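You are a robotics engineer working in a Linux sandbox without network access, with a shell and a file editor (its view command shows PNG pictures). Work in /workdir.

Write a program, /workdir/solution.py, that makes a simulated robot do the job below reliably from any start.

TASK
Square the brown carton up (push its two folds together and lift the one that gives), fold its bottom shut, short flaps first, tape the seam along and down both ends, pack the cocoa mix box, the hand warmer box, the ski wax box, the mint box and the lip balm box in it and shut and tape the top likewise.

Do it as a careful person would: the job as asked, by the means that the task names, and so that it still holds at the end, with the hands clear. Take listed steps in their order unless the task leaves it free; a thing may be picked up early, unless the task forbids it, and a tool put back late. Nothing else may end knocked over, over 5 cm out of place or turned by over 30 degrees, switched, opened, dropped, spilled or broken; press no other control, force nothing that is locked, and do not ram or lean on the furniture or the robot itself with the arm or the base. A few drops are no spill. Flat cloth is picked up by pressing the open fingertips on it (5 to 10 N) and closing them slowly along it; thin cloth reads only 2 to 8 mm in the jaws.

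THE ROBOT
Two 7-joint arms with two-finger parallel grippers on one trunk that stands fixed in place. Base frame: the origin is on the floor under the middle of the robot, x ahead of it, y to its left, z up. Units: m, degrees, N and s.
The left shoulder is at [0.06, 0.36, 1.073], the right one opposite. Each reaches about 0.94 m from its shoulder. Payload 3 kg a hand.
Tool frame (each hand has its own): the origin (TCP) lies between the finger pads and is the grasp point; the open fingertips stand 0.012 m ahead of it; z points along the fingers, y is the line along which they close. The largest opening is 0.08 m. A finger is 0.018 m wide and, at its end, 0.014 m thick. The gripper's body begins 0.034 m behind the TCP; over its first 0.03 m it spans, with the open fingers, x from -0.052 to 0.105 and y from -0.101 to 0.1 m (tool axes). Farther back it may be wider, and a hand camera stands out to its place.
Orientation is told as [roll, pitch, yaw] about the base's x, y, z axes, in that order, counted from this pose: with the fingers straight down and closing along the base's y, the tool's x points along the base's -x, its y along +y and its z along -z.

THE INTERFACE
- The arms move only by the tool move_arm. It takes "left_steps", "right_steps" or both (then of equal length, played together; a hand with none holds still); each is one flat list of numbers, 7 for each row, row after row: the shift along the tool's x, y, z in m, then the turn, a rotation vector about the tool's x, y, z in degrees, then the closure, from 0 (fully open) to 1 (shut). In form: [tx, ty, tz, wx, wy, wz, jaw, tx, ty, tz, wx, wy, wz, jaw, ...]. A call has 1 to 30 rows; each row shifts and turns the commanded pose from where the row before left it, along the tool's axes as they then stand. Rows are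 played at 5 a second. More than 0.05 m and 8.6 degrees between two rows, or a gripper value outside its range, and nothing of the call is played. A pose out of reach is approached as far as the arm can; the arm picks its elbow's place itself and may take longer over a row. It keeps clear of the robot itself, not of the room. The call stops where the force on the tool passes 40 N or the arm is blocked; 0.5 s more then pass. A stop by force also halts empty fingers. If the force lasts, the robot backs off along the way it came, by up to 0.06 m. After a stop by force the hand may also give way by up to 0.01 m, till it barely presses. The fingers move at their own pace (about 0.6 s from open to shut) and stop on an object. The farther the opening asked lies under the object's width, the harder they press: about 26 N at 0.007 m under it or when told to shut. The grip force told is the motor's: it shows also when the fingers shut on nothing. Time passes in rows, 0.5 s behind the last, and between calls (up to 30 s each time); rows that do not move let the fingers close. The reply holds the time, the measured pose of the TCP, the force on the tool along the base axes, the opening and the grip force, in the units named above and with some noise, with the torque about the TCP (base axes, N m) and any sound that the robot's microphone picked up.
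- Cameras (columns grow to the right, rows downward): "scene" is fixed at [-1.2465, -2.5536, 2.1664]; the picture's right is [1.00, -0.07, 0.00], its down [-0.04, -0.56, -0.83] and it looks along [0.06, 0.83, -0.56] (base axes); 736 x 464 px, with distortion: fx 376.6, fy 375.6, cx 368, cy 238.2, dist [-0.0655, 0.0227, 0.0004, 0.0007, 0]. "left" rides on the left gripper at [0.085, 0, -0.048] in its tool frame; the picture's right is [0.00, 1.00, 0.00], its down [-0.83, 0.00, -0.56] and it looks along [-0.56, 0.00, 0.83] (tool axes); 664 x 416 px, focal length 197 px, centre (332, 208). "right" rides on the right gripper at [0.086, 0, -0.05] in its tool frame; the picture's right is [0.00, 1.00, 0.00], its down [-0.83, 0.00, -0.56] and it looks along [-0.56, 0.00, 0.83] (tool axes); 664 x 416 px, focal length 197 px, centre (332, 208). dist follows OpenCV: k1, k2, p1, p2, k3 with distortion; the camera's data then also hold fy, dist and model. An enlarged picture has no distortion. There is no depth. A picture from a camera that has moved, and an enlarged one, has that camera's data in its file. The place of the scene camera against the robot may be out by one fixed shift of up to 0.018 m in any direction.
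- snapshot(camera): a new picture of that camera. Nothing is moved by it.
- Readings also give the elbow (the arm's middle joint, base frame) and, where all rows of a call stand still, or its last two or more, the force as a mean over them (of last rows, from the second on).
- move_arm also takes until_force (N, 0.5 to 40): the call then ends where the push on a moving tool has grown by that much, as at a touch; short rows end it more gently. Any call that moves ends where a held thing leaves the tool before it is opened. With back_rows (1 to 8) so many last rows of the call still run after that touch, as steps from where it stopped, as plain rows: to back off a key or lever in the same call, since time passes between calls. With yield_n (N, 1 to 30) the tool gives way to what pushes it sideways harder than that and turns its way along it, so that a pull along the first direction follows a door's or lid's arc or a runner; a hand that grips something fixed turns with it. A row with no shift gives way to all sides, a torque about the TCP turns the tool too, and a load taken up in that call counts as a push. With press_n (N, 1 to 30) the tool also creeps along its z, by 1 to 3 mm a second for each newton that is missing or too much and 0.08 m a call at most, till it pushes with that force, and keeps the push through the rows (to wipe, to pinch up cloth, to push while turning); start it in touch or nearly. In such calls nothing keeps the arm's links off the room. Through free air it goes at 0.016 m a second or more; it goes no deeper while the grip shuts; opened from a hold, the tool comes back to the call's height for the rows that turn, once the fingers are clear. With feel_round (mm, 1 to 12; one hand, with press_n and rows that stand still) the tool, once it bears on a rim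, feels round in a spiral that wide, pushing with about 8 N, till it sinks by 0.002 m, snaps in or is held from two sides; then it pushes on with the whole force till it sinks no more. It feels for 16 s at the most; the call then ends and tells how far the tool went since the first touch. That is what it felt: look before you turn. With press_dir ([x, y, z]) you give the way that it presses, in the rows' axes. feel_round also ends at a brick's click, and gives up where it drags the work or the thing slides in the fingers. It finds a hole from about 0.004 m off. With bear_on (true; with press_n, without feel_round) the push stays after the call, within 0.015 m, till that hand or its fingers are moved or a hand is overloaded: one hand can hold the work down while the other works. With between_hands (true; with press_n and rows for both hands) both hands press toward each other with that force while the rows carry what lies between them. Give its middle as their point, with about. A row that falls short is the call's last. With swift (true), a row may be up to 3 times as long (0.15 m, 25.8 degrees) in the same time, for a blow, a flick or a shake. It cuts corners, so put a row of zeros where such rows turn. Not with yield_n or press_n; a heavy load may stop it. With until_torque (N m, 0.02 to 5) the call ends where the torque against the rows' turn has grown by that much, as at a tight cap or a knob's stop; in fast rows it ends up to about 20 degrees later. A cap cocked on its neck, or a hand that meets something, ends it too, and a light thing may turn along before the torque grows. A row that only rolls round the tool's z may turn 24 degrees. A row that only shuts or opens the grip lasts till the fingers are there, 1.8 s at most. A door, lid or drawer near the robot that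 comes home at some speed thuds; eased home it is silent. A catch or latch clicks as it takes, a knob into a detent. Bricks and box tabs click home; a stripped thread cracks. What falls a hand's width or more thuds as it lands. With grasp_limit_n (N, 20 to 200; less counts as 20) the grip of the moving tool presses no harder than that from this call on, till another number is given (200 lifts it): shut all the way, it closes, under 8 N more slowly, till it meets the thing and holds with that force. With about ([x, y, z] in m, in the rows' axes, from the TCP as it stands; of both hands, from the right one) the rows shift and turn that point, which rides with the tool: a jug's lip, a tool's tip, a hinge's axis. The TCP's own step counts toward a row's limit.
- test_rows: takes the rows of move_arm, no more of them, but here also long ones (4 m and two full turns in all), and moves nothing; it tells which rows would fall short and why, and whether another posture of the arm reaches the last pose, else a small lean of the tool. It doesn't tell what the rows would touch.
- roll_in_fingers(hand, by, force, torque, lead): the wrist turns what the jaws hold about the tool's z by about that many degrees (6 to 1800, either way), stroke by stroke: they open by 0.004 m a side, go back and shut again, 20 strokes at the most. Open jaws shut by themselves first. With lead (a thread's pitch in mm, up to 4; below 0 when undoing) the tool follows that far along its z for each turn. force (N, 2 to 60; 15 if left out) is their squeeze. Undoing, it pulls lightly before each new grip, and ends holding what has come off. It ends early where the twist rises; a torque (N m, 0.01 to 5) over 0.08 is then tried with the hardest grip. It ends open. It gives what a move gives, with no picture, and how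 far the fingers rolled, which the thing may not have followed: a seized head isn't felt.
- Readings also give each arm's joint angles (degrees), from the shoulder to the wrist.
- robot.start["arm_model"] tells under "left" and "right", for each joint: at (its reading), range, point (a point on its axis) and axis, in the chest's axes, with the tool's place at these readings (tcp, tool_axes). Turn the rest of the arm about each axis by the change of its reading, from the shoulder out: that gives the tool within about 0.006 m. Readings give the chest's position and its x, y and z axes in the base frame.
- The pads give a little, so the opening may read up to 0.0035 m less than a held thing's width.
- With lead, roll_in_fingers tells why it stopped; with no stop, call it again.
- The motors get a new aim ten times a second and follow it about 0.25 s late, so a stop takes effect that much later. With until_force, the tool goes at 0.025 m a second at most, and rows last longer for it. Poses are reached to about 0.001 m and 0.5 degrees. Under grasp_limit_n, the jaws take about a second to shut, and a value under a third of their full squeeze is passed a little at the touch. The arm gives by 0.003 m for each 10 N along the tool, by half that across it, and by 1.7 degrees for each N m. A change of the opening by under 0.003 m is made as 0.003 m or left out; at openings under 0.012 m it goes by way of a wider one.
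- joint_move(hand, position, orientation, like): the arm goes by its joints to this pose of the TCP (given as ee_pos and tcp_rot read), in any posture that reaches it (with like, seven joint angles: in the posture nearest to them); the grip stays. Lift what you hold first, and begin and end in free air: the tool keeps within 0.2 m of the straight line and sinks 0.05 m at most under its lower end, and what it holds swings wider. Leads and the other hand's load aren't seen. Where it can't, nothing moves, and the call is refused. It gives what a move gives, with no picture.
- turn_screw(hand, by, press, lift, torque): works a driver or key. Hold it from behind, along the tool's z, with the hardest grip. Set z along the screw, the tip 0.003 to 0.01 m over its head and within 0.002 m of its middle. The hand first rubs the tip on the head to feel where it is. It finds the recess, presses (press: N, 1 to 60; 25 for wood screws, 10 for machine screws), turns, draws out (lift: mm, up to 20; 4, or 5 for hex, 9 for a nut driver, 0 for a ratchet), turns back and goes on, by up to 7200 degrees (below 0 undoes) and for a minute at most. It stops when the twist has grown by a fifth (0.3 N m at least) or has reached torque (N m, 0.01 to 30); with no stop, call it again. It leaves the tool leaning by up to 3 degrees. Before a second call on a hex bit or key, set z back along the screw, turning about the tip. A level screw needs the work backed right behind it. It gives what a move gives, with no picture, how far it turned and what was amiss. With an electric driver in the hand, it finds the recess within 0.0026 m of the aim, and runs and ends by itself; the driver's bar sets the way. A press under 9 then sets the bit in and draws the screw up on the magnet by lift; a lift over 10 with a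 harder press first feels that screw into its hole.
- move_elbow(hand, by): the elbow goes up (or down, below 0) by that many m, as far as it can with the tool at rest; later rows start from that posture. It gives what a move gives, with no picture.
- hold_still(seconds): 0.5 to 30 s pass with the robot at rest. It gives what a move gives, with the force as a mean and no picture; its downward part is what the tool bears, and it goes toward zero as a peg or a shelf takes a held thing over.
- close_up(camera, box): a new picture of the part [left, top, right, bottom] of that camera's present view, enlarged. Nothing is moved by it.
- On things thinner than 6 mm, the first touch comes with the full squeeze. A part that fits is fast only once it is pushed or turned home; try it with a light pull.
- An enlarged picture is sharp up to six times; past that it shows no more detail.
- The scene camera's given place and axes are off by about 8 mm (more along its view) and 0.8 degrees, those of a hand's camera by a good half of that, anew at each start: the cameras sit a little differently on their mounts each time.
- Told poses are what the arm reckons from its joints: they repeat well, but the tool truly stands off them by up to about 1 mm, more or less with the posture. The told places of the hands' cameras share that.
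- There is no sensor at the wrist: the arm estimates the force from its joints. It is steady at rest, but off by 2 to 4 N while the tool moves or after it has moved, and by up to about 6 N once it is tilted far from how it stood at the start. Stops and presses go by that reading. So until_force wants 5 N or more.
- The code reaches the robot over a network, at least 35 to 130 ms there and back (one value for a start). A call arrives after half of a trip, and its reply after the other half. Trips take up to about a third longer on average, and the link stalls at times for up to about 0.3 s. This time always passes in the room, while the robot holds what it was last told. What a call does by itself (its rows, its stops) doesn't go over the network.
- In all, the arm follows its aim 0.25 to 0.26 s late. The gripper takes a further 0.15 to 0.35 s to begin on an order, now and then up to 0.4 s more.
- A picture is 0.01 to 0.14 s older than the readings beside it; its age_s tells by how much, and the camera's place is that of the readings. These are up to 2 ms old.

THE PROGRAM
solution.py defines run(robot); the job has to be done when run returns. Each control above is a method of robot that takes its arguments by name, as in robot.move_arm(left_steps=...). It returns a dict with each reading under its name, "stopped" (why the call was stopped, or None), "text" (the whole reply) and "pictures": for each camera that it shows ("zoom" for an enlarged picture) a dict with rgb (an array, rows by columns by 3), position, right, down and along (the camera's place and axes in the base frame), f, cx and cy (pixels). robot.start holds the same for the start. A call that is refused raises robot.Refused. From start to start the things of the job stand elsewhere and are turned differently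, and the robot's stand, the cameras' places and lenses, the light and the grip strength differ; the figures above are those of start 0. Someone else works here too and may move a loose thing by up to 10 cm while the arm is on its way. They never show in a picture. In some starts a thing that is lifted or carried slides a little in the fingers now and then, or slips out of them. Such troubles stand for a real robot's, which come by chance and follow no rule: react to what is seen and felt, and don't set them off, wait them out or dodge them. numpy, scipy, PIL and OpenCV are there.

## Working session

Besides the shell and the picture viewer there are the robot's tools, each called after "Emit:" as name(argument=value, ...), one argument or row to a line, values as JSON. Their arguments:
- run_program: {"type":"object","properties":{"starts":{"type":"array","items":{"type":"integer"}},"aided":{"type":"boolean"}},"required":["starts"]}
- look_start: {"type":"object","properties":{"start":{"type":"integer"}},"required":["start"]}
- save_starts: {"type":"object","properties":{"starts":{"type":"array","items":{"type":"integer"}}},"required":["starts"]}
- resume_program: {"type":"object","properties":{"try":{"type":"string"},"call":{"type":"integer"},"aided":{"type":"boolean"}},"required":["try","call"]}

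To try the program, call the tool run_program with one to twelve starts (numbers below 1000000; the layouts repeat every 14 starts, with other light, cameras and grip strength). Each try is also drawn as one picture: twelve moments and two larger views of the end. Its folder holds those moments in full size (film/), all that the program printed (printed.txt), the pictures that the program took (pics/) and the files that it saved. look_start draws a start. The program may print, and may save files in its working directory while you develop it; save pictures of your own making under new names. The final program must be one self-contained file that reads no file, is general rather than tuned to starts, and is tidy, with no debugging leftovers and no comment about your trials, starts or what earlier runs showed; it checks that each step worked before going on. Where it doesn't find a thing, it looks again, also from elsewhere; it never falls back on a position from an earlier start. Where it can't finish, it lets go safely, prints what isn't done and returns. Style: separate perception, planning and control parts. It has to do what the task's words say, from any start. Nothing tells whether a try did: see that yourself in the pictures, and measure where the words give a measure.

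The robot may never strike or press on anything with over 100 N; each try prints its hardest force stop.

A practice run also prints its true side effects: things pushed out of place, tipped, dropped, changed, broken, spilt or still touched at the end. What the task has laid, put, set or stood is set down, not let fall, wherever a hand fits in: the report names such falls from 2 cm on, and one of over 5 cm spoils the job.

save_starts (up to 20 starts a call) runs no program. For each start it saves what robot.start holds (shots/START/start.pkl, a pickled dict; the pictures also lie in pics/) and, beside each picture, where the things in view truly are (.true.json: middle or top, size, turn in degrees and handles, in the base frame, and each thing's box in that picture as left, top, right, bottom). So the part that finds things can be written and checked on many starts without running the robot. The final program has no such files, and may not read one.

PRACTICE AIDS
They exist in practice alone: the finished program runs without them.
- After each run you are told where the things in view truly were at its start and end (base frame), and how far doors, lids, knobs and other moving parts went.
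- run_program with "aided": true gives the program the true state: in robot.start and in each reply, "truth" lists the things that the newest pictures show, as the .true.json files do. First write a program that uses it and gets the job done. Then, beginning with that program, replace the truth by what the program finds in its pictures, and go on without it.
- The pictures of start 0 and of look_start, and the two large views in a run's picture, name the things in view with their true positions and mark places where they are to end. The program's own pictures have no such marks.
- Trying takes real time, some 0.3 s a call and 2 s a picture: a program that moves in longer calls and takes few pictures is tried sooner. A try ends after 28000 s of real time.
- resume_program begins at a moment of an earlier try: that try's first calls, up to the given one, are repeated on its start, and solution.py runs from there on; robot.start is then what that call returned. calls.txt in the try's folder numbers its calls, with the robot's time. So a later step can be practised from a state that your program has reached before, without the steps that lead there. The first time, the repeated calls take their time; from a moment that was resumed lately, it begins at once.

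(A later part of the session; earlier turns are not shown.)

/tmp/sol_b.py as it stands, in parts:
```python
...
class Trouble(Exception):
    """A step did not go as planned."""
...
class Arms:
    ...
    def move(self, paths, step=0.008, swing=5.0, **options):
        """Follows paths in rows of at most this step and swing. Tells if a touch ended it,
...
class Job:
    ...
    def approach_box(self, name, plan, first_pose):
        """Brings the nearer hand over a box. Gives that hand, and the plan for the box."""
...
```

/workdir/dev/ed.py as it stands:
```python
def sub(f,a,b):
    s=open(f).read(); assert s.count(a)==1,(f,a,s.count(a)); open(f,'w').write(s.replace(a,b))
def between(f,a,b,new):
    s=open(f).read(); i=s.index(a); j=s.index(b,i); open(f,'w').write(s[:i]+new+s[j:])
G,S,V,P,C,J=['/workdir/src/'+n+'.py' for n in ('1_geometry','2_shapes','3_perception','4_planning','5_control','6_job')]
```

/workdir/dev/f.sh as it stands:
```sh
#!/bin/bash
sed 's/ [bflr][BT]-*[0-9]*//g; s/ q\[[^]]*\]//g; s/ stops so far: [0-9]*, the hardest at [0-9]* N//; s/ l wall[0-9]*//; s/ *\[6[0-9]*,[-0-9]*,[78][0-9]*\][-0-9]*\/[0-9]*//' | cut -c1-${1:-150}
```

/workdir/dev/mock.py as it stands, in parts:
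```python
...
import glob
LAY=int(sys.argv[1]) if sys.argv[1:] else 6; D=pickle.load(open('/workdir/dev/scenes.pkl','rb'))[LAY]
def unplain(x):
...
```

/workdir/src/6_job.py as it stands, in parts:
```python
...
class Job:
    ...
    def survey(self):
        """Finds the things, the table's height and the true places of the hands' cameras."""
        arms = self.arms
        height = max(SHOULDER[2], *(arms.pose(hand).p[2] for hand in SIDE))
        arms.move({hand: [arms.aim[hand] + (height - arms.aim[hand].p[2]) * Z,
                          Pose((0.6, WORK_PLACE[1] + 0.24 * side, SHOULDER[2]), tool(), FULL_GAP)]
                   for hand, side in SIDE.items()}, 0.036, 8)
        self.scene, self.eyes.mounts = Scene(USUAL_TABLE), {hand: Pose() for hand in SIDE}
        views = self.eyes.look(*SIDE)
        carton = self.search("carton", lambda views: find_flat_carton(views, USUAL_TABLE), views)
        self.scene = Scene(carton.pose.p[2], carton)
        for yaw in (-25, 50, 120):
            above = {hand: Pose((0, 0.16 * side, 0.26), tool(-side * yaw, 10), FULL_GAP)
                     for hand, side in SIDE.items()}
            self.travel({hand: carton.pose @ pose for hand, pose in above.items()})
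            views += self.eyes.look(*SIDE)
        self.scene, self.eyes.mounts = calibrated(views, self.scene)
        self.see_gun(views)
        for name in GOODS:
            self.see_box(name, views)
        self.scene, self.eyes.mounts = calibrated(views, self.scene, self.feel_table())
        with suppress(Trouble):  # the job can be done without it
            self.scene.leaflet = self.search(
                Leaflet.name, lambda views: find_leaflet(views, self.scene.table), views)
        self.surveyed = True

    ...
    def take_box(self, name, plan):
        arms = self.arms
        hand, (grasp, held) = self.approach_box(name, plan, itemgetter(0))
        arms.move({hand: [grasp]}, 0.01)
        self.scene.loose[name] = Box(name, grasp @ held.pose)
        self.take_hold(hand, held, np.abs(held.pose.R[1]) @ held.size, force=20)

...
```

```bash
cd /workdir; cat > /tmp/e.py <<'E'
import sys; sys.path.insert(0,'/workdir/dev')
from ed import *
sub(J,'''        arms = self.arms
        hand, (grasp, held) = self.approach_box(name, plan, itemgetter(0))
        arms.move({hand: [grasp]}, 0.01)
''','''        hand, (grasp, held) = self.approach_box(name, plan, itemgetter(0))
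        if self.arms.move({hand: [grasp]}, 0.005, until_force=12):
            raise Trouble(f"the fingers meet something on their way down to the {name}")
''')
E
python3 /tmp/e.py; dev/build.sh log check; export OMP_NUM_THREADS=1 OPENBLAS_NUM_THREADS=1; (cd dev; python3 st.py 1000 1060 > /tmp/st.txt 2>&1 &  cd ..; python3 dev/mock.py 3 | tail -1; python3 dev/mock.py 8 | tail -1; wait); tail -25 /tmp/st.txt | cut -c1-200; cat dev/build.sh; cat dev/overlay_check.py | head -70
```

```text
2557 solution.py
mock done 3  {}
mock done 8  {}
1035 v136/151 C98/738  tap 97/ 85  coc 98/ 95  han 98/ 82  ski 98/100  min 97/ 88  lip 97/ 83 
1036 v189/201 C77/734  tap 96/ 98  coc 98/ 94  han 96/ 87  ski 98/100  min 82/ 69  lip 97/100 
1037 v126/136 C89/739  tap 94/100  coc 98/ 88  han 98/ 88  ski 98/100  min 97/ 85  lip 97/ 94 
1038 v163/198 C94/734  coc 98/ 85  han 98/ 99  ski 98/100  min 97/ 85  lip 97/ 97 
1039 v161/163 C98/745  tap 98/ 94  coc 97/ 90  han 98/ 98  ski 98/100  min 97/ 86  lip 97/ 94 
1040 v138/174 C65/736  coc 95/ 99  han 98/ 82  ski 96/100  min 97/ 91  lip 94/100 
1041 v177/152 C77/729  tap 86/ 92  coc 98/ 99  han 98/ 98  ski 98/100  min 97/100  lip 37/100 
1042 v139/127 C94/739  tap 95/ 98  coc 98/ 95  han 98/ 95  ski 98/100  min 97/ 95  lip 97/ 86 
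1043 v173/210 C84/742  tap 94/ 99  coc 98/ 75  han 98/ 81  ski 98/100  min 97/ 92  lip 97/ 82 
1044 v121/121 C97/748  tap 98/ 79  coc 96/ 85  han 98/ 97  ski 98/100  min 97/ 93  lip 97/100 
1045 v177/189 C73/736  tap 94/100  coc 96/ 97  han 97/ 96  ski 98/100  min 97/ 91  lip 97/ 98 
1046 v222/224 C97/740  coc 72/ 68! han 39/ 40! ski 98/100  min 57/ 57! lip 90/ 68 
1047 v190/185 C95/735  coc 98/ 98  han 98/ 88  ski 98/100  min 97/ 91  lip 80/ 68 
1048 v143/143 C86/748  tap 86/ 99  coc 98/ 98  han 98/ 90  ski 98/100  min 97/ 89  lip 97/ 94 
1049 v184/172 C91/742  coc 97/ 83  han 98/ 88  ski 98/100  min 97/ 77  lip 97/ 82 
1050 v135/153 C82/739  coc 98/ 94  han 98/ 90  ski 98/100  min 97/ 80  lip 95/100 
1051 v192/168 C84/741  coc 97/ 84  han 98/ 89  ski 98/100  min 85/100  lip  0/  0 
1052 v141/190 C72/747  coc 98/ 94  han 98/ 99  ski 98/100  min 97/ 85  lip 97/ 98 
1053 v155/155 C99/748  tap 97/100  coc 98/ 86  han 98/ 95  ski 98/100  min 97/ 93  lip 97/ 95 
1054 v217/190 C96/735  tap 94/ 96  coc 98/ 95  han 98/ 82  ski 95/ 85  min 97/ 91  lip 97/ 88 
1055 v184/182 C75/739  coc 98/ 92  han 98/ 98  ski 98/100  min 93/ 70  lip 96/ 95 
1056 v132/139 C99/738  tap 96/ 88  coc 94/ 86  han 98/ 90  ski 98/100  min 97/ 93  lip 97/ 86 
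1057 v137/125 C97/736  tap 96/ 99  coc 82/ 64  han 97/ 87  ski 98/100  min 97/ 82  lip 96/ 83 
1058 v187/187 C92/739  coc 98/ 76  han 97/ 96  ski 98/100  min 96/ 96  lip 97/100 
1059 v154/193 C58/738  tap 95/ 85  coc 98/ 99  han 98/ 96  ski 98/100  min 97/ 95  lip 97/ 98 
#!/bin/bash
# build.sh [overlay ...]
cd /workdir; cat src/[1-6]_*.py > solution.py
for o in "$@"; do cat dev/overlay_$o.py >> solution.py; done
python3 -m py_compile solution.py && wc -l solution.py


# ---------------- development overlay: checks of what is seen ----------------
def true_box(name,guess=None,truth=None):
    t=next((t for t in (truth or DEV['truth']) if t['name']==name),None)
    if t is None: return None
    yaw=t['yaw'] if guess is None else nearest(t['yaw'],guess.pose.yaw,180)
    if t['tilt']>3: log('   tilted',t)
    if t['tilt']>170 or t['tilt']<10: return Box(name,level(*t['centre'],yaw))
    return Box(name,level(*t['centre'],yaw)@Pose(R=turn(t['tilt']*(X if t['centre'][2]-0.74<0.031 else Y))))
def true_gun(truth=None):
    t=next((t for t in (truth or DEV['truth']) if t['name']=='red tape gun'),None)
    return t and Gun(level(*t['centre'],t['yaw'])@Pose(R=turn(180*X*(t['tilt']>90)))@Pose((0.1415,-0.0505,-0.009*(t['tilt']>90))))
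def true_carton(guess,truth=None):
    truth=truth or DEV['truth']
    ts=[t for t in truth if t['name'].startswith('brown carton') and 'centre' in t]
    if len(ts)<3: return None
    P=np.array([t['centre'] for t in ts]); best=None
    def make(x): return Carton(guess.pose@level(x[0],x[1],0,x[2]*300),guess.stance,min(guess.skew+x[3]*300,88.0001+(guess.stance!='flat')),guess.flaps+x[4:]*1000*(guess.stance!='flat'))
    def cen(c): return np.array([b.pose.p for b in c.blocks()])
    C0=cen(guess); wall=np.array([not t['name'].endswith('flap') for t in ts]); 
    for sh in [np.zeros(3)]+[P[wall][0]-c for c in C0[:4] if wall.any()]:
        x=np.zeros(12); x[:2]=(sh@guess.pose.R)[:2]
        for it in range(2):
            D=np.linalg.norm(P[:,None]-cen(make(x))[None],axis=2); D[wall,4:]+=1; D[~wall,:4]+=1; idx=D.argmin(1)
            r=least_squares(lambda x:np.r_[(cen(make(x))[idx]-P).ravel(),x[3:]*0.02],x,max_nfev=6); x=r.x
        if best is None or r.cost<best[0]: best=(r.cost,x)
        if best[0]<1e-6*len(ts)*3: break
    rms=np.sqrt(2*best[0]/len(ts))
    if rms>0.003: log(f'   true carton rms {rms:.4f}')
    return make(best[1]) if rms<0.01 else None
def true_held(guess):
    t=TT('red tape gun' if isinstance(guess,Gun) else guess.name)
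    if t is None: return guess
    if isinstance(guess,Gun):
        h,c=np.array(t['handles'][0]),np.array(t['centre']); h0,c0=np.array([-0.235,0.033,0]),np.array([-0.1415,0.0505,0]); G=guess.pose.R
        ax=np.cross(unit(G@(c0-h0)),unit(c-h)); n=G[:,1]; G=turn(np.degrees(ax@n)*n)@G
        return Gun(Pose((h+c)/2-G@(h0+c0)/2,G))
    R=guess.pose.R; now=np.degrees(np.arcsin(R[2,0])); want=t['tilt']*(1 if now>-1 else -1)
    return Box(guess.name,Pose(t['centre'],R@turn((now-want)*Y) if abs(now-want)>1.5 else R))

_View_init=View.__init__
def _vi(s,hand,picture,reading,mount): _View_init(s,hand,picture,reading,mount); s.call=picture.get('call')
View.__init__=_vi
def true_of(kind,out,a):
    if not DEV['truth']: return None
    try:
        if kind=='carton': return true_carton(out or a[0].carton)
        if kind=='box': return true_box(a[0],out)
        if kind=='gun': return true_gun()
        if kind=='held': return true_held(out or a[0])
    except Exception as e: log('   truth failed',repr(e))
def recorded(kind,f):
    def g(views,*a):
        args=plain(a); t0=time.process_time(); out=f(views,*a); dt=time.process_time()-t0; extra=''
        thing=out if isinstance(out,(Box,Gun,Carton)) else None; true=true_of(kind,thing,a)
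        DEV['cases'].append((kind,[v.call for v in views],args,plain(out),plain(true),{v.hand:plain(v.mount) for v in views}))
        if thing:
            S=DEV['job'].scene; extra=f' ag{agreement([v.behind(S.blocks(without=[thing.name])) for v in views],thing):.2f}'
            old=a[0] if kind=='held' else S.carton if kind=='carton' else S.gun if kind=='gun' else S.loose.get(thing.name)
            if kind=='held': d=a[0].pose.inverse()@out.pose; extra+=f' moved{fmt(d.p)}{fmt(turn_vector(d.R),1)}'
            elif old and old.pose.apart(thing.pose)[0]>0.008: extra+=' MOVED %.3f %.0f'%old.pose.apart(thing.pose)
            if true:
                d=thing.pose.p-true.pose.p; y=nearest(thing.pose.yaw-true.pose.yaw,0,180); fl=np.abs(thing.flaps-true.flaps)[:4].max() if kind=='carton' else 0
                if np.linalg.norm(d)>0.004 or abs(y)>4 or fl>12: extra+=f' OFF{fmt(d)}{y:.0f} fl{fl:.0f}'
        if kind=='calib': log('   mounts',{h[0]:fmt(p.p)+fmt(turn_vector(p.R),10) for h,p in out[1].items()},show(out[0]))
        else: log(f'   see {kind} {[v.call for v in views][-2:]}:',show(out)+extra,f'{dt:.0f}s'*(dt>3),'NOTFOUND '+str(a[0] if kind=='box' else '') if out is None else '')
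        return out
    return g
_is_taped=is_taped
```

```bash
cd /workdir; grep -c . /tmp/st.txt; grep '!' /tmp/st.txt | cut -c1-140
```

```text
60
1027 v159/203 C80/731  coc 98/ 96  han 98/ 98  ski 98/100  min 75/ 59! lip 94/ 83 
1028 v97/98 C84/739  tap 96/ 98  coc 92/ 78  han 97/ 90  ski 98/100  min 97/ 93  lip 69/ 85!
1046 v222/224 C97/740  coc 72/ 68! han 39/ 40! ski 98/100  min 57/ 57! lip 90/ 68 
```

Emit:
run_program(
  starts=[1046,1054,1051,1041,1047,1055],
  aided=true,
)

```text
start 1046: the program ran to its end; ended at 870 s after 384 calls; force stops 0; side effects: none; picture: runs/087_start1046/film.png
truly, at the start (base frame, m): brown carton middle [0.675, -0.023, 0.742], turned -92.0 degrees; cocoa mix box middle [0.814, 0.254, 0.758], turned 174.0 degrees; brown carton inside top [0.631, -0.021, 0.818], turned -92.0 degrees; hand warmer box middle [0.706, 0.267, 0.758], turned -96.0 degrees; ski wax box middle [0.68, 0.14, 0.754], turned -4.0 degrees; mint box middle [0.592, -0.378, 0.752], turned 150.0 degrees; lip balm box middle [0.851, -0.339, 0.751], turned -61.0 degrees; brown carton back bottom flap middle [0.581, -0.169, 0.751], turned to 0.0 degrees (shut 90.0, open 0.0); brown carton back wall middle [0.67, -0.172, 0.751], turned to 178.0 degrees (shut 90.0, open 0.0); brown carton left bottom flap middle [0.591, 0.016, 0.748], turned to 0.0 degrees (shut 90.0, open 0.0); brown carton left wall middle [0.676, 0.013, 0.748], turned to 2.0 degrees (shut 90.0, open 0.0); brown carton back top flap middle [0.759, -0.175, 0.751], turned to 0.0 degrees (shut 90.0, open 0.0); brown carton front bottom flap middle [0.586, -0.019, 0.742], turned to 0.0 degrees (shut 90.0, open 0.0); brown carton left top flap middle [0.761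, 0.01, 0.748], turned to 0.0 degrees (shut 90.0, open 0.0)
truly, at the end (base frame, m): brown carton middle [0.69, 0.015, 0.792], turned -12.0 degrees; red tape gun middle [0.759, -0.496, 0.769], turned 4.0 degrees; brown carton back top flap middle [0.667, -0.098, 0.843], turned to 90.3 degrees (shut 90.0, open 0.0); brown carton front top flap middle [0.682, -0.022, 0.843], turned to 90.3 degrees (shut 90.0, open 0.0); brown carton back wall middle [0.659, -0.135, 0.792], turned to 90.6 degrees (shut 90.0, open 0.0); brown carton left top flap middle [0.602, -0.044, 0.839], turned to 90.0 degrees (shut 90.0, open 0.0); brown carton left wall middle [0.565, -0.037, 0.792], turned to 89.4 degrees (shut 90.0, open 0.0); brown carton right top flap middle [0.746, -0.076, 0.839], turned to 90.0 degrees (shut 90.0, open 0.0)
truly, parts that move: brown carton back bottom flap turns from 90 (shut) to 0 (open) degrees: 0 at the start, -124.2 to 90.3 on the way, 90 at the end; brown carton back wall turns from 90 (shut) to 0 (open) degrees: 178 at the start, 45 to 178 on the way, 90.6 at the end; brown carton left bottom flap turns from 90 (shut) to 0 (open) degrees: 0 at the start, 0 to 102.4 on the way, 89.7 at the end; brown carton left wall turns from 90 (shut) to 0 (open) degrees: 2 at the start, 2 to 135 on the way, 89.4 at the end; brown carton back top flap turns from 90 (shut) to 0 (open) degrees: 0 at the start, -124.6 to 90.3 on the way, 90.3 at the end; brown carton front bottom flap turns from 90 (shut) to 0 (open) degrees: 0 at the start, -122.8 to 90.4 on the way, 90 at the end; brown carton left top flap turns from 90 (shut) to 0 (open) degrees: 0 at the start, 0 to 102.2 on the way, 90 at the end; brown carton front top flap turns from 90 (shut) to 0 (open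) degrees: 0 at the start, -120.1 to 90.5 on the way, 90.3 at the end

start 1054: the program ran to its end; ended at 955 s after 425 calls; force stops 0; side effects: ski wax box was let fall 3 cm into its place; picture: runs/087_start1054/film.png
truly, at the start (base frame, m): brown carton middle [0.72, -0.033, 0.742], turned -102.0 degrees; cocoa mix box middle [0.884, 0.185, 0.758], turned 113.0 degrees; brown carton inside top [0.677, -0.024, 0.818], turned -102.0 degrees; hand warmer box middle [0.758, 0.17, 0.758], turned -166.0 degrees; ski wax box middle [0.665, 0.261, 0.754], turned -163.0 degrees; mint box middle [0.653, -0.345, 0.752], turned 127.0 degrees; lip balm box middle [0.859, -0.377, 0.751], turned 153.0 degrees; brown carton back wall middle [0.69, -0.179, 0.751], turned to 178.0 degrees (shut 90.0, open 0.0); brown carton back bottom flap middle [0.603, -0.161, 0.751], turned to 0.0 degrees (shut 90.0, open 0.0); brown carton back top flap middle [0.777, -0.198, 0.751], turned to 0.0 degrees (shut 90.0, open 0.0); brown carton front bottom flap middle [0.633, -0.015, 0.742], turned to 0.0 degrees (shut 90.0, open 0.0); brown carton left wall middle [0.727, 0.002, 0.748], turned to 2.0 degrees (shut 90.0, open 0.0); brown carton front top flap middle [0.807, -0.051, 0.742], turned to 0.0 degrees (shut 90.0, open 0.0); brown carton left bottom flap middle [0.644, 0.019, 0.748], turned to 0.0 degrees (shut 90.0, open 0.0); brown carton left top flap middle [0.811, -0.016, 0.748], turned to 0.0 degrees (shut 90.0, open 0.0); red tape gun middle [0.783, -0.534, 0.769], turned -14.0 degrees
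truly, at the end (base frame, m): brown carton middle [0.683, 0.016, 0.792], turned -13.0 degrees; brown carton back top flap middle [0.658, -0.097, 0.843], turned to 90.3 degrees (shut 90.0, open 0.0); brown carton front top flap middle [0.675, -0.022, 0.843], turned to 90.3 degrees (shut 90.0, open 0.0); brown carton back wall middle [0.65, -0.134, 0.792], turned to 90.2 degrees (shut 90.0, open 0.0); brown carton left top flap middle [0.595, -0.043, 0.839], turned to 90.0 degrees (shut 90.0, open 0.0); brown carton left wall middle [0.557, -0.035, 0.792], turned to 89.8 degrees (shut 90.0, open 0.0); red tape gun middle [0.798, -0.537, 0.769], turned -12.0 degrees; brown carton right top flap middle [0.738, -0.076, 0.839], turned to 90.0 degrees (shut 90.0, open 0.0)
truly, parts that move: brown carton back wall turns from 90 (shut) to 0 (open) degrees: 178 at the start, 45 to 178 on the way, 90.2 at the end; brown carton back bottom flap turns from 90 (shut) to 0 (open) degrees: 0 at the start, -124 to 90.3 on the way, 90 at the end; brown carton back top flap turns from 90 (shut) to 0 (open) degrees: 0 at the start, -122.2 to 90.3 on the way, 90.3 at the end; brown carton front bottom flap turns from 90 (shut) to 0 (open) degrees: 0 at the start, -121.5 to 90.5 on the way, 90 at the end; brown carton left wall turns from 90 (shut) to 0 (open) degrees: 2 at the start, 2 to 135 on the way, 89.8 at the end; brown carton front top flap turns from 90 (shut) to 0 (open) degrees: 0 at the start, -122.6 to 90.5 on the way, 90.3 at the end; brown carton left bottom flap turns from 90 (shut) to 0 (open) degrees: 0 at the start, 0 to 101.3 on the way, 89.7 at the end; brown carton left top flap turns from 90 (shut) to 0 (open) degrees: 0 at the start, 0 to 102.1 on the way,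 90 at the end
Trying to pack the cocoa mix box: stopped in row 4 (left hand): the held thing left the tool; the commanded pose is now the measured one.
Trying to pack the lip balm box: stopped in row 4 (right hand): the held thing left the tool; the commanded pose is now the measured one.

start 1051: the program ran to its end; ended at 1051 s after 477 calls; force stops 0; side effects: ski wax box was let fall 2 cm into its place; picture: runs/087_start1051/film.png
truly, at the start (base frame, m): brown carton middle [0.713, -0.087, 0.742], turned -101.0 degrees; cocoa mix box middle [0.849, 0.264, 0.758], turned -6.0 degrees; brown carton inside top [0.669, -0.079, 0.818], turned -101.0 degrees; hand warmer box middle [0.692, 0.3, 0.758], turned -97.0 degrees; ski wax box middle [0.732, 0.169, 0.754], turned -167.0 degrees; mint box middle [0.666, -0.411, 0.752], turned -19.0 degrees; lip balm box middle [0.867, -0.255, 0.751], turned 98.0 degrees; brown carton left bottom flap middle [0.636, -0.037, 0.748], turned to 0.0 degrees (shut 90.0, open 0.0); brown carton front bottom flap middle [0.625, -0.07, 0.742], turned to 0.0 degrees (shut 90.0, open 0.0); brown carton left wall middle [0.719, -0.052, 0.748], turned to 2.0 degrees (shut 90.0, open 0.0)
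truly, at the end (base frame, m): brown carton middle [0.682, 0.016, 0.792], turned -15.0 degrees; brown carton back top flap middle [0.656, -0.097, 0.843], turned to 90.3 degrees (shut 90.0, open 0.0); brown carton front top flap middle [0.672, -0.021, 0.843], turned to 90.3 degrees (shut 90.0, open 0.0); brown carton left top flap middle [0.593, -0.038, 0.839], turned to 90.0 degrees (shut 90.0, open 0.0); brown carton back wall middle [0.646, -0.133, 0.792], turned to 92.1 degrees (shut 90.0, open 0.0); brown carton left wall middle [0.556, -0.029, 0.792], turned to 87.9 degrees (shut 90.0, open 0.0); red tape gun middle [0.808, -0.54, 0.769], turned 3.0 degrees; brown carton right top flap middle [0.735, -0.079, 0.839], turned to 90.0 degrees (shut 90.0, open 0.0)
truly, parts that move: brown carton left bottom flap turns from 90 (shut) to 0 (open) degrees: 0 at the start, 0 to 101.9 on the way, 89.7 at the end; brown carton front bottom flap turns from 90 (shut) to 0 (open) degrees: 0 at the start, -121 to 90.4 on the way, 90 at the end; brown carton left wall turns from 90 (shut) to 0 (open) degrees: 2 at the start, 2 to 135 on the way, 87.9 at the end; brown carton right bottom flap turns from 90 (shut) to 0 (open) degrees: -0 at the start, -0 to 99.5 on the way, 89.7 at the end; brown carton back bottom flap turns from 90 (shut) to 0 (open) degrees: 0 at the start, -122.7 to 90.3 on the way, 90 at the end; brown carton right wall turns from 90 (shut) to 0 (open) degrees: 2 at the start, 2 to 90.7 on the way, 87.9 at the end; brown carton back wall turns from 90 (shut) to 0 (open) degrees: 178 at the start, 45 to 178 on the way, 92.1 at the end; brown carton back top flap turns from 90 (shut) to 0 (open) degrees: 0 at the start, -122 to 90.3 on the way, 90.3 at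 the end
Trying to make room for the carton: stopped in row 6 (left hand): the held thing left the tool; the commanded pose is now the measured one.
Trying to make room for the carton: stopped in row 5 (right hand): the held thing left the tool; the commanded pose is now the measured one.
Trying to pack the cocoa mix box: stopped in row 4 (left hand): the held thing left the tool; the commanded pose is now the measured one.
Trying to pack the mint box: the mint box is not in the fingers.

start 1041: the program ran to its end; ended at 919 s after 403 calls; force stops 0; side effects: ski wax box was let fall 3 cm into its place; picture: runs/087_start1041/film.png
truly, at the start (base frame, m): cocoa mix box middle [0.803, 0.141, 0.758], turned 126.0 degrees; brown carton inside top [0.678, -0.047, 0.818], turned -89.0 degrees; hand warmer box middle [0.748, 0.326, 0.758], turned 120.0 degrees; ski wax box middle [0.673, 0.176, 0.754], turned -122.0 degrees; mint box middle [0.762, -0.386, 0.752], turned -169.0 degrees; lip balm box middle [0.857, -0.359, 0.751], turned 71.0 degrees; brown carton left bottom flap middle [0.637, -0.013, 0.748], turned to 0.0 degrees (shut 90.0, open 0.0); brown carton front bottom flap middle [0.634, -0.048, 0.742], turned to 0.0 degrees (shut 90.0, open 0.0); brown carton left wall middle [0.722, -0.011, 0.748], turned to 2.0 degrees (shut 90.0, open 0.0); red tape gun middle [0.712, -0.542, 0.769], turned 4.0 degrees
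truly, at the end (base frame, m): brown carton middle [0.682, 0.017, 0.792], turned -16.0 degrees; red tape gun middle [0.719, -0.54, 0.769], turned 4.0 degrees; brown carton back top flap middle [0.656, -0.096, 0.843], turned to 90.3 degrees (shut 90.0, open 0.0); brown carton front top flap middle [0.672, -0.02, 0.843], turned to 90.3 degrees (shut 90.0, open 0.0); brown carton left top flap middle [0.593, -0.037, 0.839], turned to 90.0 degrees (shut 90.0, open 0.0); brown carton back wall middle [0.646, -0.133, 0.792], turned to 92.2 degrees (shut 90.0, open 0.0); brown carton left wall middle [0.556, -0.028, 0.792], turned to 87.8 degrees (shut 90.0, open 0.0); brown carton right top flap middle [0.734, -0.079, 0.839], turned to 90.0 degrees (shut 90.0, open 0.0)
truly, parts that move: brown carton left bottom flap turns from 90 (shut) to 0 (open) degrees: 0 at the start, 0 to 99.4 on the way, 89.7 at the end; brown carton front bottom flap turns from 90 (shut) to 0 (open) degrees: 0 at the start, -125 to 90.4 on the way, 90 at the end; brown carton left wall turns from 90 (shut) to 0 (open) degrees: 2 at the start, 2 to 135 on the way, 87.8 at the end; brown carton right bottom flap turns from 90 (shut) to 0 (open) degrees: -0 at the start, -0 to 103.9 on the way, 89.7 at the end; brown carton back bottom flap turns from 90 (shut) to 0 (open) degrees: 0 at the start, -120.8 to 90.3 on the way, 90 at the end; brown carton right wall turns from 90 (shut) to 0 (open) degrees: 2 at the start, 2 to 90.3 on the way, 87.7 at the end; brown carton back wall turns from 90 (shut) to 0 (open) degrees: 178 at the start, 45 to 178 on the way, 92.2 at the end; brown carton right top flap turns from 90 (shut) to 0 (open) degrees: -0 at the start, -0 to 100.3 on the way, 90 at the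 end

start 1047: the program ran to its end; ended at 928 s after 424 calls; force stops 0; side effects: ski wax box was let fall 3 cm into its place; picture: runs/087_start1047/film.png
truly, at the start (base frame, m): cocoa mix box middle [0.89, 0.333, 0.758], turned 73.0 degrees; brown carton inside top [0.692, 0.081, 0.818], turned -106.0 degrees; hand warmer box middle [0.629, 0.368, 0.758], turned 169.0 degrees; ski wax box middle [0.637, 0.256, 0.754], turned -30.0 degrees; mint box middle [0.682, -0.296, 0.752], turned 27.0 degrees; lip balm box middle [0.855, -0.244, 0.751], turned -109.0 degrees; brown carton back bottom flap middle [0.608, -0.051, 0.751], turned to 0.0 degrees (shut 90.0, open 0.0); brown carton back wall middle [0.694, -0.076, 0.751], turned to 178.0 degrees (shut 90.0, open 0.0); brown carton back top flap middle [0.779, -0.1, 0.751], turned to 0.0 degrees (shut 90.0, open 0.0); brown carton left bottom flap middle [0.663, 0.126, 0.748], turned to 0.0 degrees (shut 90.0, open 0.0); brown carton front bottom flap middle [0.65, 0.093, 0.742], turned to 0.0 degrees (shut 90.0, open 0.0); brown carton left wall middle [0.745, 0.102, 0.748], turned to 2.0 degrees (shut 90.0, open 0.0); brown carton front top flap middle [0.821, 0.044, 0.742], turned to 0.0 degrees (shut 90.0, open 0.0)
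truly, at the end (base frame, m): brown carton middle [0.686, 0.015, 0.792], turned -12.0 degrees; red tape gun middle [0.724, -0.422, 0.769], turned -2.0 degrees; brown carton back top flap middle [0.662, -0.098, 0.843], turned to 90.3 degrees (shut 90.0, open 0.0); brown carton back wall middle [0.654, -0.135, 0.792], turned to 90.1 degrees (shut 90.0, open 0.0); brown carton front top flap middle [0.678, -0.022, 0.843], turned to 90.3 degrees (shut 90.0, open 0.0); brown carton left top flap middle [0.598, -0.045, 0.839], turned to 90.0 degrees (shut 90.0, open 0.0); brown carton left wall middle [0.56, -0.037, 0.792], turned to 89.9 degrees (shut 90.0, open 0.0)
truly, parts that move: brown carton back bottom flap turns from 90 (shut) to 0 (open) degrees: 0 at the start, -124.2 to 90.3 on the way, 90 at the end; brown carton back wall turns from 90 (shut) to 0 (open) degrees: 178 at the start, 45 to 178 on the way, 90.1 at the end; brown carton back top flap turns from 90 (shut) to 0 (open) degrees: 0 at the start, -123.7 to 90.3 on the way, 90.3 at the end; brown carton left bottom flap turns from 90 (shut) to 0 (open) degrees: 0 at the start, 0 to 101.2 on the way, 89.7 at the end; brown carton front bottom flap turns from 90 (shut) to 0 (open) degrees: 0 at the start, -119.4 to 90.4 on the way, 90 at the end; brown carton left wall turns from 90 (shut) to 0 (open) degrees: 2 at the start, 2 to 135 on the way, 89.9 at the end; brown carton front top flap turns from 90 (shut) to 0 (open) degrees: 0 at the start, -119.9 to 90.4 on the way, 90.3 at the end; brown carton left top flap turns from 90 (shut) to 0 (open) degrees: 0 at the start, 0 to 101.7 on the way, 90 at the end
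Trying to pack the hand warmer box: the hand warmer box is not in the fingers.

start 1055: the program ran to its end; ended at 1053 s after 489 calls; force stops 0; side effects: ski wax box was let fall 3 cm into its place; picture: runs/087_start1055/film.png
truly, at the start (base frame, m): brown carton middle [0.722, -0.046, 0.742], turned -89.0 degrees; cocoa mix box middle [0.803, 0.141, 0.758], turned 126.0 degrees; brown carton inside top [0.678, -0.047, 0.818], turned -89.0 degrees; hand warmer box middle [0.748, 0.326, 0.758], turned 120.0 degrees; ski wax box middle [0.673, 0.176, 0.754], turned -122.0 degrees; mint box middle [0.762, -0.386, 0.752], turned -169.0 degrees; lip balm box middle [0.857, -0.359, 0.751], turned 71.0 degrees; brown carton left bottom flap middle [0.637, -0.013, 0.748], turned to 0.0 degrees (shut 90.0, open 0.0); brown carton back bottom flap middle [0.637, -0.198, 0.751], turned to 0.0 degrees (shut 90.0, open 0.0); brown carton left wall middle [0.722, -0.011, 0.748], turned to 2.0 degrees (shut 90.0, open 0.0); brown carton front bottom flap middle [0.634, -0.048, 0.742], turned to 0.0 degrees (shut 90.0, open 0.0); brown carton left top flap middle [0.807, -0.01, 0.748], turned to 0.0 degrees (shut 90.0, open 0.0); brown carton back wall middle [0.725, -0.196, 0.751], turned to 178.0 degrees (shut 90.0, open 0.0); brown carton front top flap middle [0.811, -0.045, 0.742], turned to 0.0 degrees (shut 90.0, open 0.0)
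truly, at the end (base frame, m): brown carton middle [0.683, 0.014, 0.792], turned -14.0 degrees; red tape gun middle [0.718, -0.543, 0.769], turned 5.0 degrees; brown carton back top flap middle [0.654, -0.098, 0.843], turned to 90.3 degrees (shut 90.0, open 0.0); brown carton front top flap middle [0.674, -0.023, 0.843], turned to 90.3 degrees (shut 90.0, open 0.0); brown carton back wall middle [0.645, -0.135, 0.792], turned to 90.0 degrees (shut 90.0, open 0.0); brown carton left top flap middle [0.592, -0.042, 0.839], turned to 90.0 degrees (shut 90.0, open 0.0); brown carton left wall middle [0.555, -0.033, 0.792], turned to 90.0 degrees (shut 90.0, open 0.0); brown carton right top flap middle [0.735, -0.079, 0.839], turned to 90.0 degrees (shut 90.0, open 0.0)
truly, parts that move: brown carton left bottom flap turns from 90 (shut) to 0 (open) degrees: 0 at the start, 0 to 99.2 on the way, 89.7 at the end; brown carton back bottom flap turns from 90 (shut) to 0 (open) degrees: 0 at the start, -122.8 to 90.3 on the way, 90 at the end; brown carton left wall turns from 90 (shut) to 0 (open) degrees: 2 at the start, 2 to 135 on the way, 90 at the end; brown carton front bottom flap turns from 90 (shut) to 0 (open) degrees: 0 at the start, -120.9 to 90.4 on the way, 90 at the end; brown carton left top flap turns from 90 (shut) to 0 (open) degrees: 0 at the start, 0 to 102.5 on the way, 90 at the end; brown carton back wall turns from 90 (shut) to 0 (open) degrees: 178 at the start, 45 to 178 on the way, 90 at the end; brown carton front top flap turns from 90 (shut) to 0 (open) degrees: 0 at the start, -120.4 to 90.5 on the way, 90.3 at the end; brown carton back top flap turns from 90 (shut) to 0 (open) degrees: 0 at the start, -124.6 to 90.3 on the way, 90.3 at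 the end
Trying to pack the cocoa mix box: the cocoa mix box is not in the fingers.
Trying to pack the cocoa mix box: the left arm cannot reach a pose.
```

```bash
cd /workdir; cp -r src bak/src_16b; for s in 1051 1047 1055; do echo "## $s"; grep -n "TROUBLE.*\(not in the fingers\|cannot reach\)" -B8 -A14 runs/087_start$s/log.txt | grep -v "see gun\|draw_off\|park>\|wait\|see carton\|search>" | grep -v "see box \[[0-9]*, .*ag[0-9.]* *$" | dev/f.sh 190 | head -36; done
```

```text
## 1051
360-  336 t731.0 approach>travel r[707,-430,830]F[0,-2,2]w67.9
361-   see box [337]: mint box[717,-452,752] yaw-59.9 tilt0 ag0.97  
362-  338 t731.9 approach_box>approach r[705,-430,830]F[2,0,1]w67.9
363-  339 t735.2 pack>take_box r[706,-430,759]F[2,0,1]w67.9
364-  340 t739.4 take_hold>grip r[706,-431,759]F[2,-1,1]w0.1
366-  342 t742.2 let_go>grip r[706,-431,759]F[2,0,1]w80.0
367-  343 t743.5 take_hold>let_go r[705,-430,819]F[0,-1,-1]w80.0
368:TROUBLE pack the mint box the mint box is not in the fingers
369-== recover (call 343)
376-   see box [350, 351]: mint box[690,-355,752] yaw118.4 tilt0 ag0.96 MOVED 0.100 2  
378-== pack the mint box (call 351, t 755.7)
379-  352 t761.5 approach>travel r[678,-332,830]F[1,0,1]w67.9
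380-   see box [353]: mint box[689,-357,752] yaw119.2 tilt0 ag0.97  
381-  354 t762.4 approach_box>approach r[676,-335,830]F[3,1,1]w67.9
382-  355 t766.0 pack>take_box r[677,-335,760]F[1,0,0]w67.9
## 1047
257-  255 t567.8 approach>travel l[632,370,843]F[0,-1,0]w74.0
258-   see box [256]: hand warmer box[631,367,758] yaw-11.4 tilt0 ag0.98  
259-  257 t568.7 approach_box>approach l[631,367,843]F[0,0,0]w74.0
260-  258 t572.1 pack>take_box l[632,367,773]F[-1,-1,0]w74.0
261-  259 t575.2 take_hold>grip l[632,367,772]F[0,0,0]w0.0
263-  261 t577.6 let_go>grip l[632,367,772]F[0,0,0]w79.9
264-  262 t578.9 take_hold>let_go l[631,367,832]F[0,0,0]w79.9
265:TROUBLE pack the hand warmer box the hand warmer box is not in the fingers
266-== recover (call 262)
273-   see box [269, 270]: hand warmer box[711,327,758] yaw-11.1 tilt0 ag0.98 MOVED 0.089 0  
277-== pack the hand warmer box (call 270, t 588.9)
278-  271 t592.6 approach>travel l[712,326,842]F[0,0,1]w73.6
279-   see box [272]: hand warmer box[710,326,758] yaw-12.2 tilt0 ag0.98  
## 1055
240-  242 t536.0 approach>travel l[816,185,842]F[-1,-1,1]w73.9
241-   see box [243]: cocoa mix box[816,148,758] yaw-90.2 tilt0 ag0.97  
242-  244 t537.0 approach_box>approach l[817,184,842]F[-1,0,1]w73.9
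243-  245 t540.3 pack>take_box l[817,184,772]F[-2,-1,1]w73.9
244-  246 t543.5 take_hold>grip l[817,184,773]F[-2,-1,1]w0.0
246-  248 t546.1 let_go>grip l[817,184,773]F[-2,-1,1]w80.1
247-  249 t547.4 take_hold>let_go l[817,184,833]F[-1,-1,2]w80.1
248:TROUBLE pack the cocoa mix box the cocoa mix box is not in the fingers
249-== recover (call 249)
256-   see box [256, 257]: cocoa mix box[762,71,758] yaw90.1 tilt0 ag0.97 MOVED 0.095 0  
261-== pack the cocoa mix box (call 257, t 559.0)
262-  258 t565.1 approach>travel l[762,107,842]F[-1,0,1]w73.9
--
281-  277 t597.7 take_box>take_hold l[791,140,823]F[-1,0,0]w51.0
282-  278 t602.2 approach>travel l[706,-79,957]F[-1,0,0]w51.0
283-   see held [279]: cocoa mix box[682,-84,927] yaw12.5 tilt30 ag0.97 moved[-1,1,0][0,0,0]  
284-   see there [279]: False  
287-  283 t608.1 approach>travel l[645,-108,975]F[-1,0,0]w51.0 left hand out of reach, approached as far as the arm can: row 9 (row 9: the arm would meet the other arm; short by 0.007 m and 
288:TROUBLE pack the cocoa mix box the left arm cannot reach a pose
289-== recover (call 283)
293-  287 t617.1 lay_box_down>travel l[771,69,813]F[-3,-2,1]w51.0
294-   see held [288]: cocoa mix box[789,101,798] yaw-119.6 tilt1 ag0.97 moved[0,-1,-1][0,-1,0]  
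296-  290 t620.6 let_go>grip l[771,69,775]F[-1,-1,2]w73.9
297-  291 t622.3 lay_box_down>let_go l[771,69,854]F[0,-2,2]w73.9
298-   see box [292]: cocoa mix box[790,101,758] yaw-119.3 tilt0 ag0.97  
```

```bash
cd /workdir; sed -n 425,600p src/4_planning.py
```

```text
    the pose of the middle of its underside, with x pointing to the nearer end wall."""
    size = np.array(GOODS[name][1])
    usual_x, usual_y, usual_yaw = STACKS[name]
    others = np.vstack([skin(box, 0.005) for box in packed.values()] or [[0, 0, -1]])
    steps = product(np.arange(-0.12, 0.121, 0.006), np.arange(-0.048, 0.05, 0.006),
                    (0, -27, -54, 27, 63))
    for dx, dy, dyaw in sorted(steps, key=lambda step: np.hypot(*step[:2]) + abs(step[2]) / 2000):
        x = usual_x + dx
        floor = level(x, usual_y + dy, FLOOR, nearest(usual_yaw + dyaw, 180 * (x < 0), 180))
        if (np.abs(floor @ (CUBE * size))[:, :2] > (INNER_LENGTH / 2, INNER_WIDTH / 2)).any():
            continue
        points = floor.inverse() @ others
        under = points[(np.abs(points[:, :2]) < size[:2] / 2 + 0.001).all(axis=1)]
        height = under[:, 2].max(initial=0)
        support = under[under[:, 2] > height - 0.005, :2]
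        firm = height == 0 or min(*support.max(axis=0), *-support.min(axis=0)) > 0.008
        if firm and FLOOR + height + size[2] < RIM:
            yield floor + height * Z


def setting_down(packed, slot, held):
    """The best pose in which to let go of a box that is held at a pose in the tool frame,
    and how far it would then still be above its slot.

    The hand is wider than the carton and stops at its rim. A box that has to go deeper is
    therefore tilted, so that one end touches down, and settles about that edge.
    """
    length, width, height = held.size
    panels = Carton(Pose(), "standing").bent([4, 5, 6, 7], 90).blocks()
    walls = panels[:4] + [panels[4 + number] for number in SHORT_FLAPS]
    others = [box.blocks()[0] for box in packed.values()]
    beside = [block for block in others if block.corners()[:, 2].max() > slot.p[2] + 0.006]
    points = skin(held)
    options = [(np.inf, None, np.inf)]
    for pitch in (10, 5, 15, 0, 20):
        box = Pose(R=tool(pitch=pitch)) @ held.pose
        end = -1 if box.R[2, 0] > 0 else 1
        edge = box @ (end * length / 2, 0, -height / 2)
        pose = slot @ Pose(end * length / 2 * X - edge, tool(pitch=pitch), width + RELEASE_PLAY)
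        if clearance(pose @ points, walls + beside) < 0.001:
            continue
        cloud = hand_points(pose)
        for short in np.arange(-0.002, 0.02, 0.002):
            way = np.vstack([cloud + (short + up) * Z for up in (0, 0.025, 0.05)])
            if clearance(way, walls + others) > 0.004:
                tilt = np.degrees(np.arcsin(abs(box.R[2, 0])))
                options.append((short + tilt * 4e-5, pose + short * Z, short))
                break
    return min(options, key=lambda option: option[0])[1:]


def slot_and_grips(packed, name):
    """A slot for a box, and the hand's poses on it from which it can be set down there."""
    length, width, height = GOODS[name][1]
    choices = [(0, -lean) for lean in (0, -10, 10, -20)]
    choices += [(length / 2 - 0.016, -lean) for lean in (0, 10, 18, 25, 31, 37)]
    for slot in islice(slots(packed, name), 200):
        ranked = []
        for offset, pitch in choices:
            grip = Pose((offset, 0, height / 2 - GRASP_DEPTH), tool(pitch=pitch), width + PICK_PLAY)
            short = setting_down(packed, slot, Box(name, grip.inverse()))[1]
            if short < 0.012:
                ranked.append((short + 5e-5 * abs(pitch) + 0.02 * offset, grip))
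        if ranked:
            return slot, [grip for _, grip in sorted(ranked, key=lambda entry: entry[0])]
    raise Trouble(f"there is no place for the {name} in the carton")


@lru_cache(maxsize=None)
def usual_grips():
    """By name, the grips that the boxes need if all of them go where they usually do."""
    packed, grips = {}, {}
    for name, (_, size) in GOODS.items():
        slot, grips[name] = slot_and_grips(packed, name)
        packed[name] = Box(name, slot + size[2] / 2 * Z)
    return grips


def is_inside(box):
    low, high = np.sort(box.blocks()[0].corners(), axis=0)[[0, -1]]
    return (np.maximum(-low, high) < (SEAM_END + 0.004, INNER_WIDTH / 2 + 0.008, RIM + 0.004)).all()


# ---- Grasping a box ----

def is_free(scene, hand, pose, blocks, margin):
    """Whether a hand can come straight down to a pose."""
    if (not all(in_reach(hand, pose + up * Z) for up in (0, 0.12))
            or any(np.less(pose.apart(other), (0.13, 20)).all() for other in scene.missed)):
        return False
    cloud = np.vstack([hand_points(pose), forearm_points(hand, pose)])
    return (cloud[:, 2].min() > scene.table + 0.002
            and all(clearance(cloud + up * Z, blocks) > margin for up in (0, 0.03, 0.06, 0.1)))


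def hand_for(point):
    return "left" if point[1] > WORK_PLACE[1] else "right"


def grasp_to_pack(scene, box, grips, margin=0.004):
    """The best free one of these grips: the hand's pose, and the box in its tool frame."""
    if not box.lies_flat():
        return None
    blocks = scene.blocks(without=[box.name])
    for grip, half_turn in product(grips, (0, 180)):
        pose = box.upright() @ level(yaw=half_turn) @ grip
        if is_free(scene, hand_for(box.pose.p), pose, blocks, margin):
            return pose, Box(box.name, grip.inverse())
    return None


# ---- Moving a box to where it is out of the way and can be grasped ----

def any_grasps(scene, box):
    """The free grasps of a box that lies on any face, the plainest first: the hand's pose,
    and the box in its tool frame once the jaws have turned it into line."""
    blocks, options = scene.blocks(without=[box.name]), []
    for frame in QUARTER_TURNS:
        length, width, height = np.abs(box.size @ frame)
        if (box.pose.R @ frame)[2, 2] < 0.7 or width > FULL_GAP - PICK_PLAY:
            continue
        for end, pitch, askew in product((0, 1, -1), range(-45, 46, 15), (0, 13, -13, 25, -25)):
            spot = (end * max(length / 2 - 0.016, 0), 0, height / 2 - GRASP_DEPTH)
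            span = (width + 2 * FINGER_HALF * abs(sin(askew))) / cos(askew)
            gap = min(span + PICK_PLAY, FULL_GAP)
            grasp, grip = (Pose(R=frame) @ Pose(spot, tool(yaw, pitch), gap) for yaw in (askew, 0))
            options.append((20 * abs(end) + abs(pitch) + 3 * abs(askew), box.pose @ grasp, grip))
    for _, grasp, grip in sorted(options, key=lambda option: option[0]):
        if (is_free(scene, hand_for(box.pose.p), grasp, blocks, 0.005)
                and clearance(grasp @ palm_points(), box.blocks()) > 0.005):
            yield grasp, Box(box.name, grip.inverse())


def laying_down(scene, hand, held, old, is_good):
    """The hand's pose that lays its box at a good place near its old one, on the same face.
    For a box that does not lie flat, a place is good where it can be pushed over."""
    stance = max(QUARTER_TURNS, key=lambda frame: frame[2] @ old.R[2])
    gap = np.abs(held.pose.R[1]) @ held.size + PICK_PLAY
    blocks = scene.blocks(without=[held.name])
    faces = Block(Pose(), held.size).surface(0.012)
    (near, far), (right, left) = WORK_AREA
    places = [level(x, y, scene.table + np.abs(stance[2]) @ held.size / 2, yaw) @ Pose(R=stance)
              for x in np.arange(near + 0.035, far - 0.08, 0.025)
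              for y in np.arange(right, left, 0.025) if hand_for((x, y)) == hand
              for yaw in range(0, 360, 30)]
    grip = held.pose.inverse().with_gap(min(gap, FULL_GAP))
    rise = max(scene.table + 0.003 - hand_points(places[0] @ grip)[:, 2].min(), 0)
    for place in sorted(places, key=lambda pose: np.linalg.norm(pose.p - old.p)):
        box, points, release = Box(held.name, place), place @ faces, place @ grip + rise * Z
        if (points[:, 0].min() > near and in_reach(hand, release)
                and clearance(points, blocks) > 0.02
                and is_free(scene, hand, release, blocks, 0.008)
                and (is_good(box) if box.lies_flat() else toppling(scene, box))):
            return release
    return None


def grasp_to_move(scene, box, is_good):
    """A grasp from which a box can be laid down at a good place, or None."""
    hand = hand_for(box.pose.p)
    return next(((grasp, held) for grasp, held in islice(any_grasps(scene, box), 6)
                 if laying_down(scene, hand, held, grasp @ held.pose, is_good)), None)


def toppling(scene, thing):
    """For a thing that stands on its edge: the fingertips' way that pushes it over, if possible
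    onto its underside; or None."""
    if abs(thing.pose.R[2, 2]) > sin(8):
        return None
    middle, thickness = thing.bulk().pose.p, thing.bulk().size[2]
    hand, blocks = hand_for(middle), scene.blocks(without=[thing.name])
    height = min(2 * (middle[2] - scene.table) - 0.009, 0.09)
    for pitch, side, half_turn in product((0, 20, -20), (-1, 1), (0, 180)):
        heading = bearing(side * thing.pose.R[:, 2])
        edge = level(*middle[:2], scene.table, heading) @ Pose(thickness / 2 * X)
        fallen = replace(thing, pose=edge @ Pose(R=turn(90 * Y)) @ edge.inverse() @ thing.pose)
```

```bash
cd /workdir; sed -n 261,287p runs/087_start1055/log.txt | dev/f.sh 150; sed -n 408,424p src/4_planning.py; grep -h "pack the ski wax" -A22 runs/087_start10{41,46}/log.txt | grep "see\|attempt>pack\|lambda>pack\|>pack \|let_go" | dev/f.sh 150 | head -30
```

```text
== pack the cocoa mix box (call 257, t 559.0)
  258 t565.1 approach>travel l[762,107,842]F[-1,0,1]w73.9
   see box [259]: cocoa mix box[763,69,758] yaw89.0 tilt0 ag0.98  
  260 t566.4 approach_box>approach l[764,106,842]F[-1,0,0]w73.9
  261 t569.8 shift>take_box l[764,106,773]F[0,-1,0]w73.9
  262 t571.7 take_hold>grip l[764,106,772]F[-1,-1,0]w51.0
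  263 t572.8 is_holding>wait
  264 t574.4 take_box>take_hold l[763,106,822]F[-1,-1,-2]w51.0
  265 t577.2 lay_box_down>travel l[791,137,813]F[0,0,0]w51.0
   see held [266]: cocoa mix box[791,100,800] yaw89.7 tilt1 ag0.95 moved[-1,1,1][0,1,-1]  
  267 t579.6 shift>lay_box_down l[791,138,773]F[0,0,1]w51.0
  268 t580.8 let_go>grip l[791,138,773]F[-1,-1,1]w75.0
  269 t582.5 lay_box_down>let_go l[791,137,852]F[-1,0,1]w75.0
   see box [270]: cocoa mix box[792,101,758] yaw91.4 tilt0 ag0.96  
  271 t588.9 approach>travel l[792,137,843]F[-1,0,2]w75.0
   see box [272]: cocoa mix box[791,104,758] yaw91.0 tilt0 ag0.97  
  273 t589.8 approach_box>approach l[791,140,842]F[-1,0,2]w75.0
  274 t593.2 pack>take_box l[792,140,773]F[-1,0,1]w75.0
  275 t595.0 take_hold>grip l[791,140,773]F[-1,1,1]w51.0
  276 t596.0 is_holding>wait
  277 t597.7 take_box>take_hold l[791,140,823]F[-1,0,0]w51.0
  278 t602.2 approach>travel l[706,-79,957]F[-1,0,0]w51.0
   see held [279]: cocoa mix box[682,-84,927] yaw12.5 tilt30 ag0.97 moved[-1,1,0][0,0,0]  
   see there [279]: False  
  280 t605.2 search>travel l[613,118,1090]F[0,-1,-2]w51.0 r[566,-221,1090]F[-1,2,0]w80.1
   see carton [281, 282]: standing[606,-112,740] yaw-30.8 skew0.3 [-71,-74,1,0,90,90,90,90] ag0.96 MOVED 0.073 16  
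  283 t608.1 approach>travel l[645,-108,975]F[-1,0,0]w51.0 left hand out of reach, approached as far as the arm can: row 9 (row 9: the arm would meet 
    arc = [(0.002 - SEAM_END - 0.014 * sin(angle), (height + 0.002) * cos(angle) - 0.002,
            48 - angle / 4) for angle in (0, 25, 50, 75)]
    return ([(SEAM_END - 0.04, height, 75), (SEAM_END - 0.09, height, 75)],
            [(0.06 - SEAM_END, height, 65), (0.01 - SEAM_END, height, 52), *arc,
             (-SEAM_END - ROLLER_RADIUS - 0.006, -0.008, NEAR_SLOPE)])


def from_near_wall():
    back, slope = -SEAM_END - 0.045, CUTTING_SLOPE
    return [(back, -TAPE_DOWN, slope), (back, 0.025, 60), (-SEAM_END, 0.05, 60),
            (SEAM_END / 2, 0.05, slope, -0.11, 20), GUN_READY]


# ---- Packing: all in the frame of the carton ----

def slots(packed, name):
    """The places where a box would lie firm and under the rim, the usual one first. Each is
   see box [263]: ski wax box[674,176,754] yaw57.5 tilt0 ag0.97  
   see held [271]: ski wax box[640,-31,928] yaw-169.4 tilt42 ag0.96 moved[1,0,0][0,0,0]  
   see there [271]: True  
  275 t615.5 let_go>grip l[624,-34,816]F[0,-1,4]w53.2
  276 t617.9 pack>let_go l[625,-34,945]F[0,0,0]w53.2
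   see box [277]: ski wax box[624,-29,761] yaw-172.5 tilt0 ag0.95  
   see box [280]: mint box[691,-401,752] yaw-59.4 tilt0 ag0.97  
   see box [241]: ski wax box[614,173,754] yaw-150.5 tilt0 ag0.97  
   see held [249]: ski wax box[642,-30,928] yaw-168.6 tilt41 ag0.96 moved[0,0,2][0,1,0]  
   see there [249]: True  
  253 t573.0 let_go>grip l[629,-33,818]F[0,2,3]w53.1
  254 t575.4 pack>let_go l[629,-33,947]F[0,0,0]w53.1
   see box [255]: ski wax box[630,-30,761] yaw-168.5 tilt0 ag0.90 MOVED 0.011 0 OFF[-5,1,0]-1 fl0  
```

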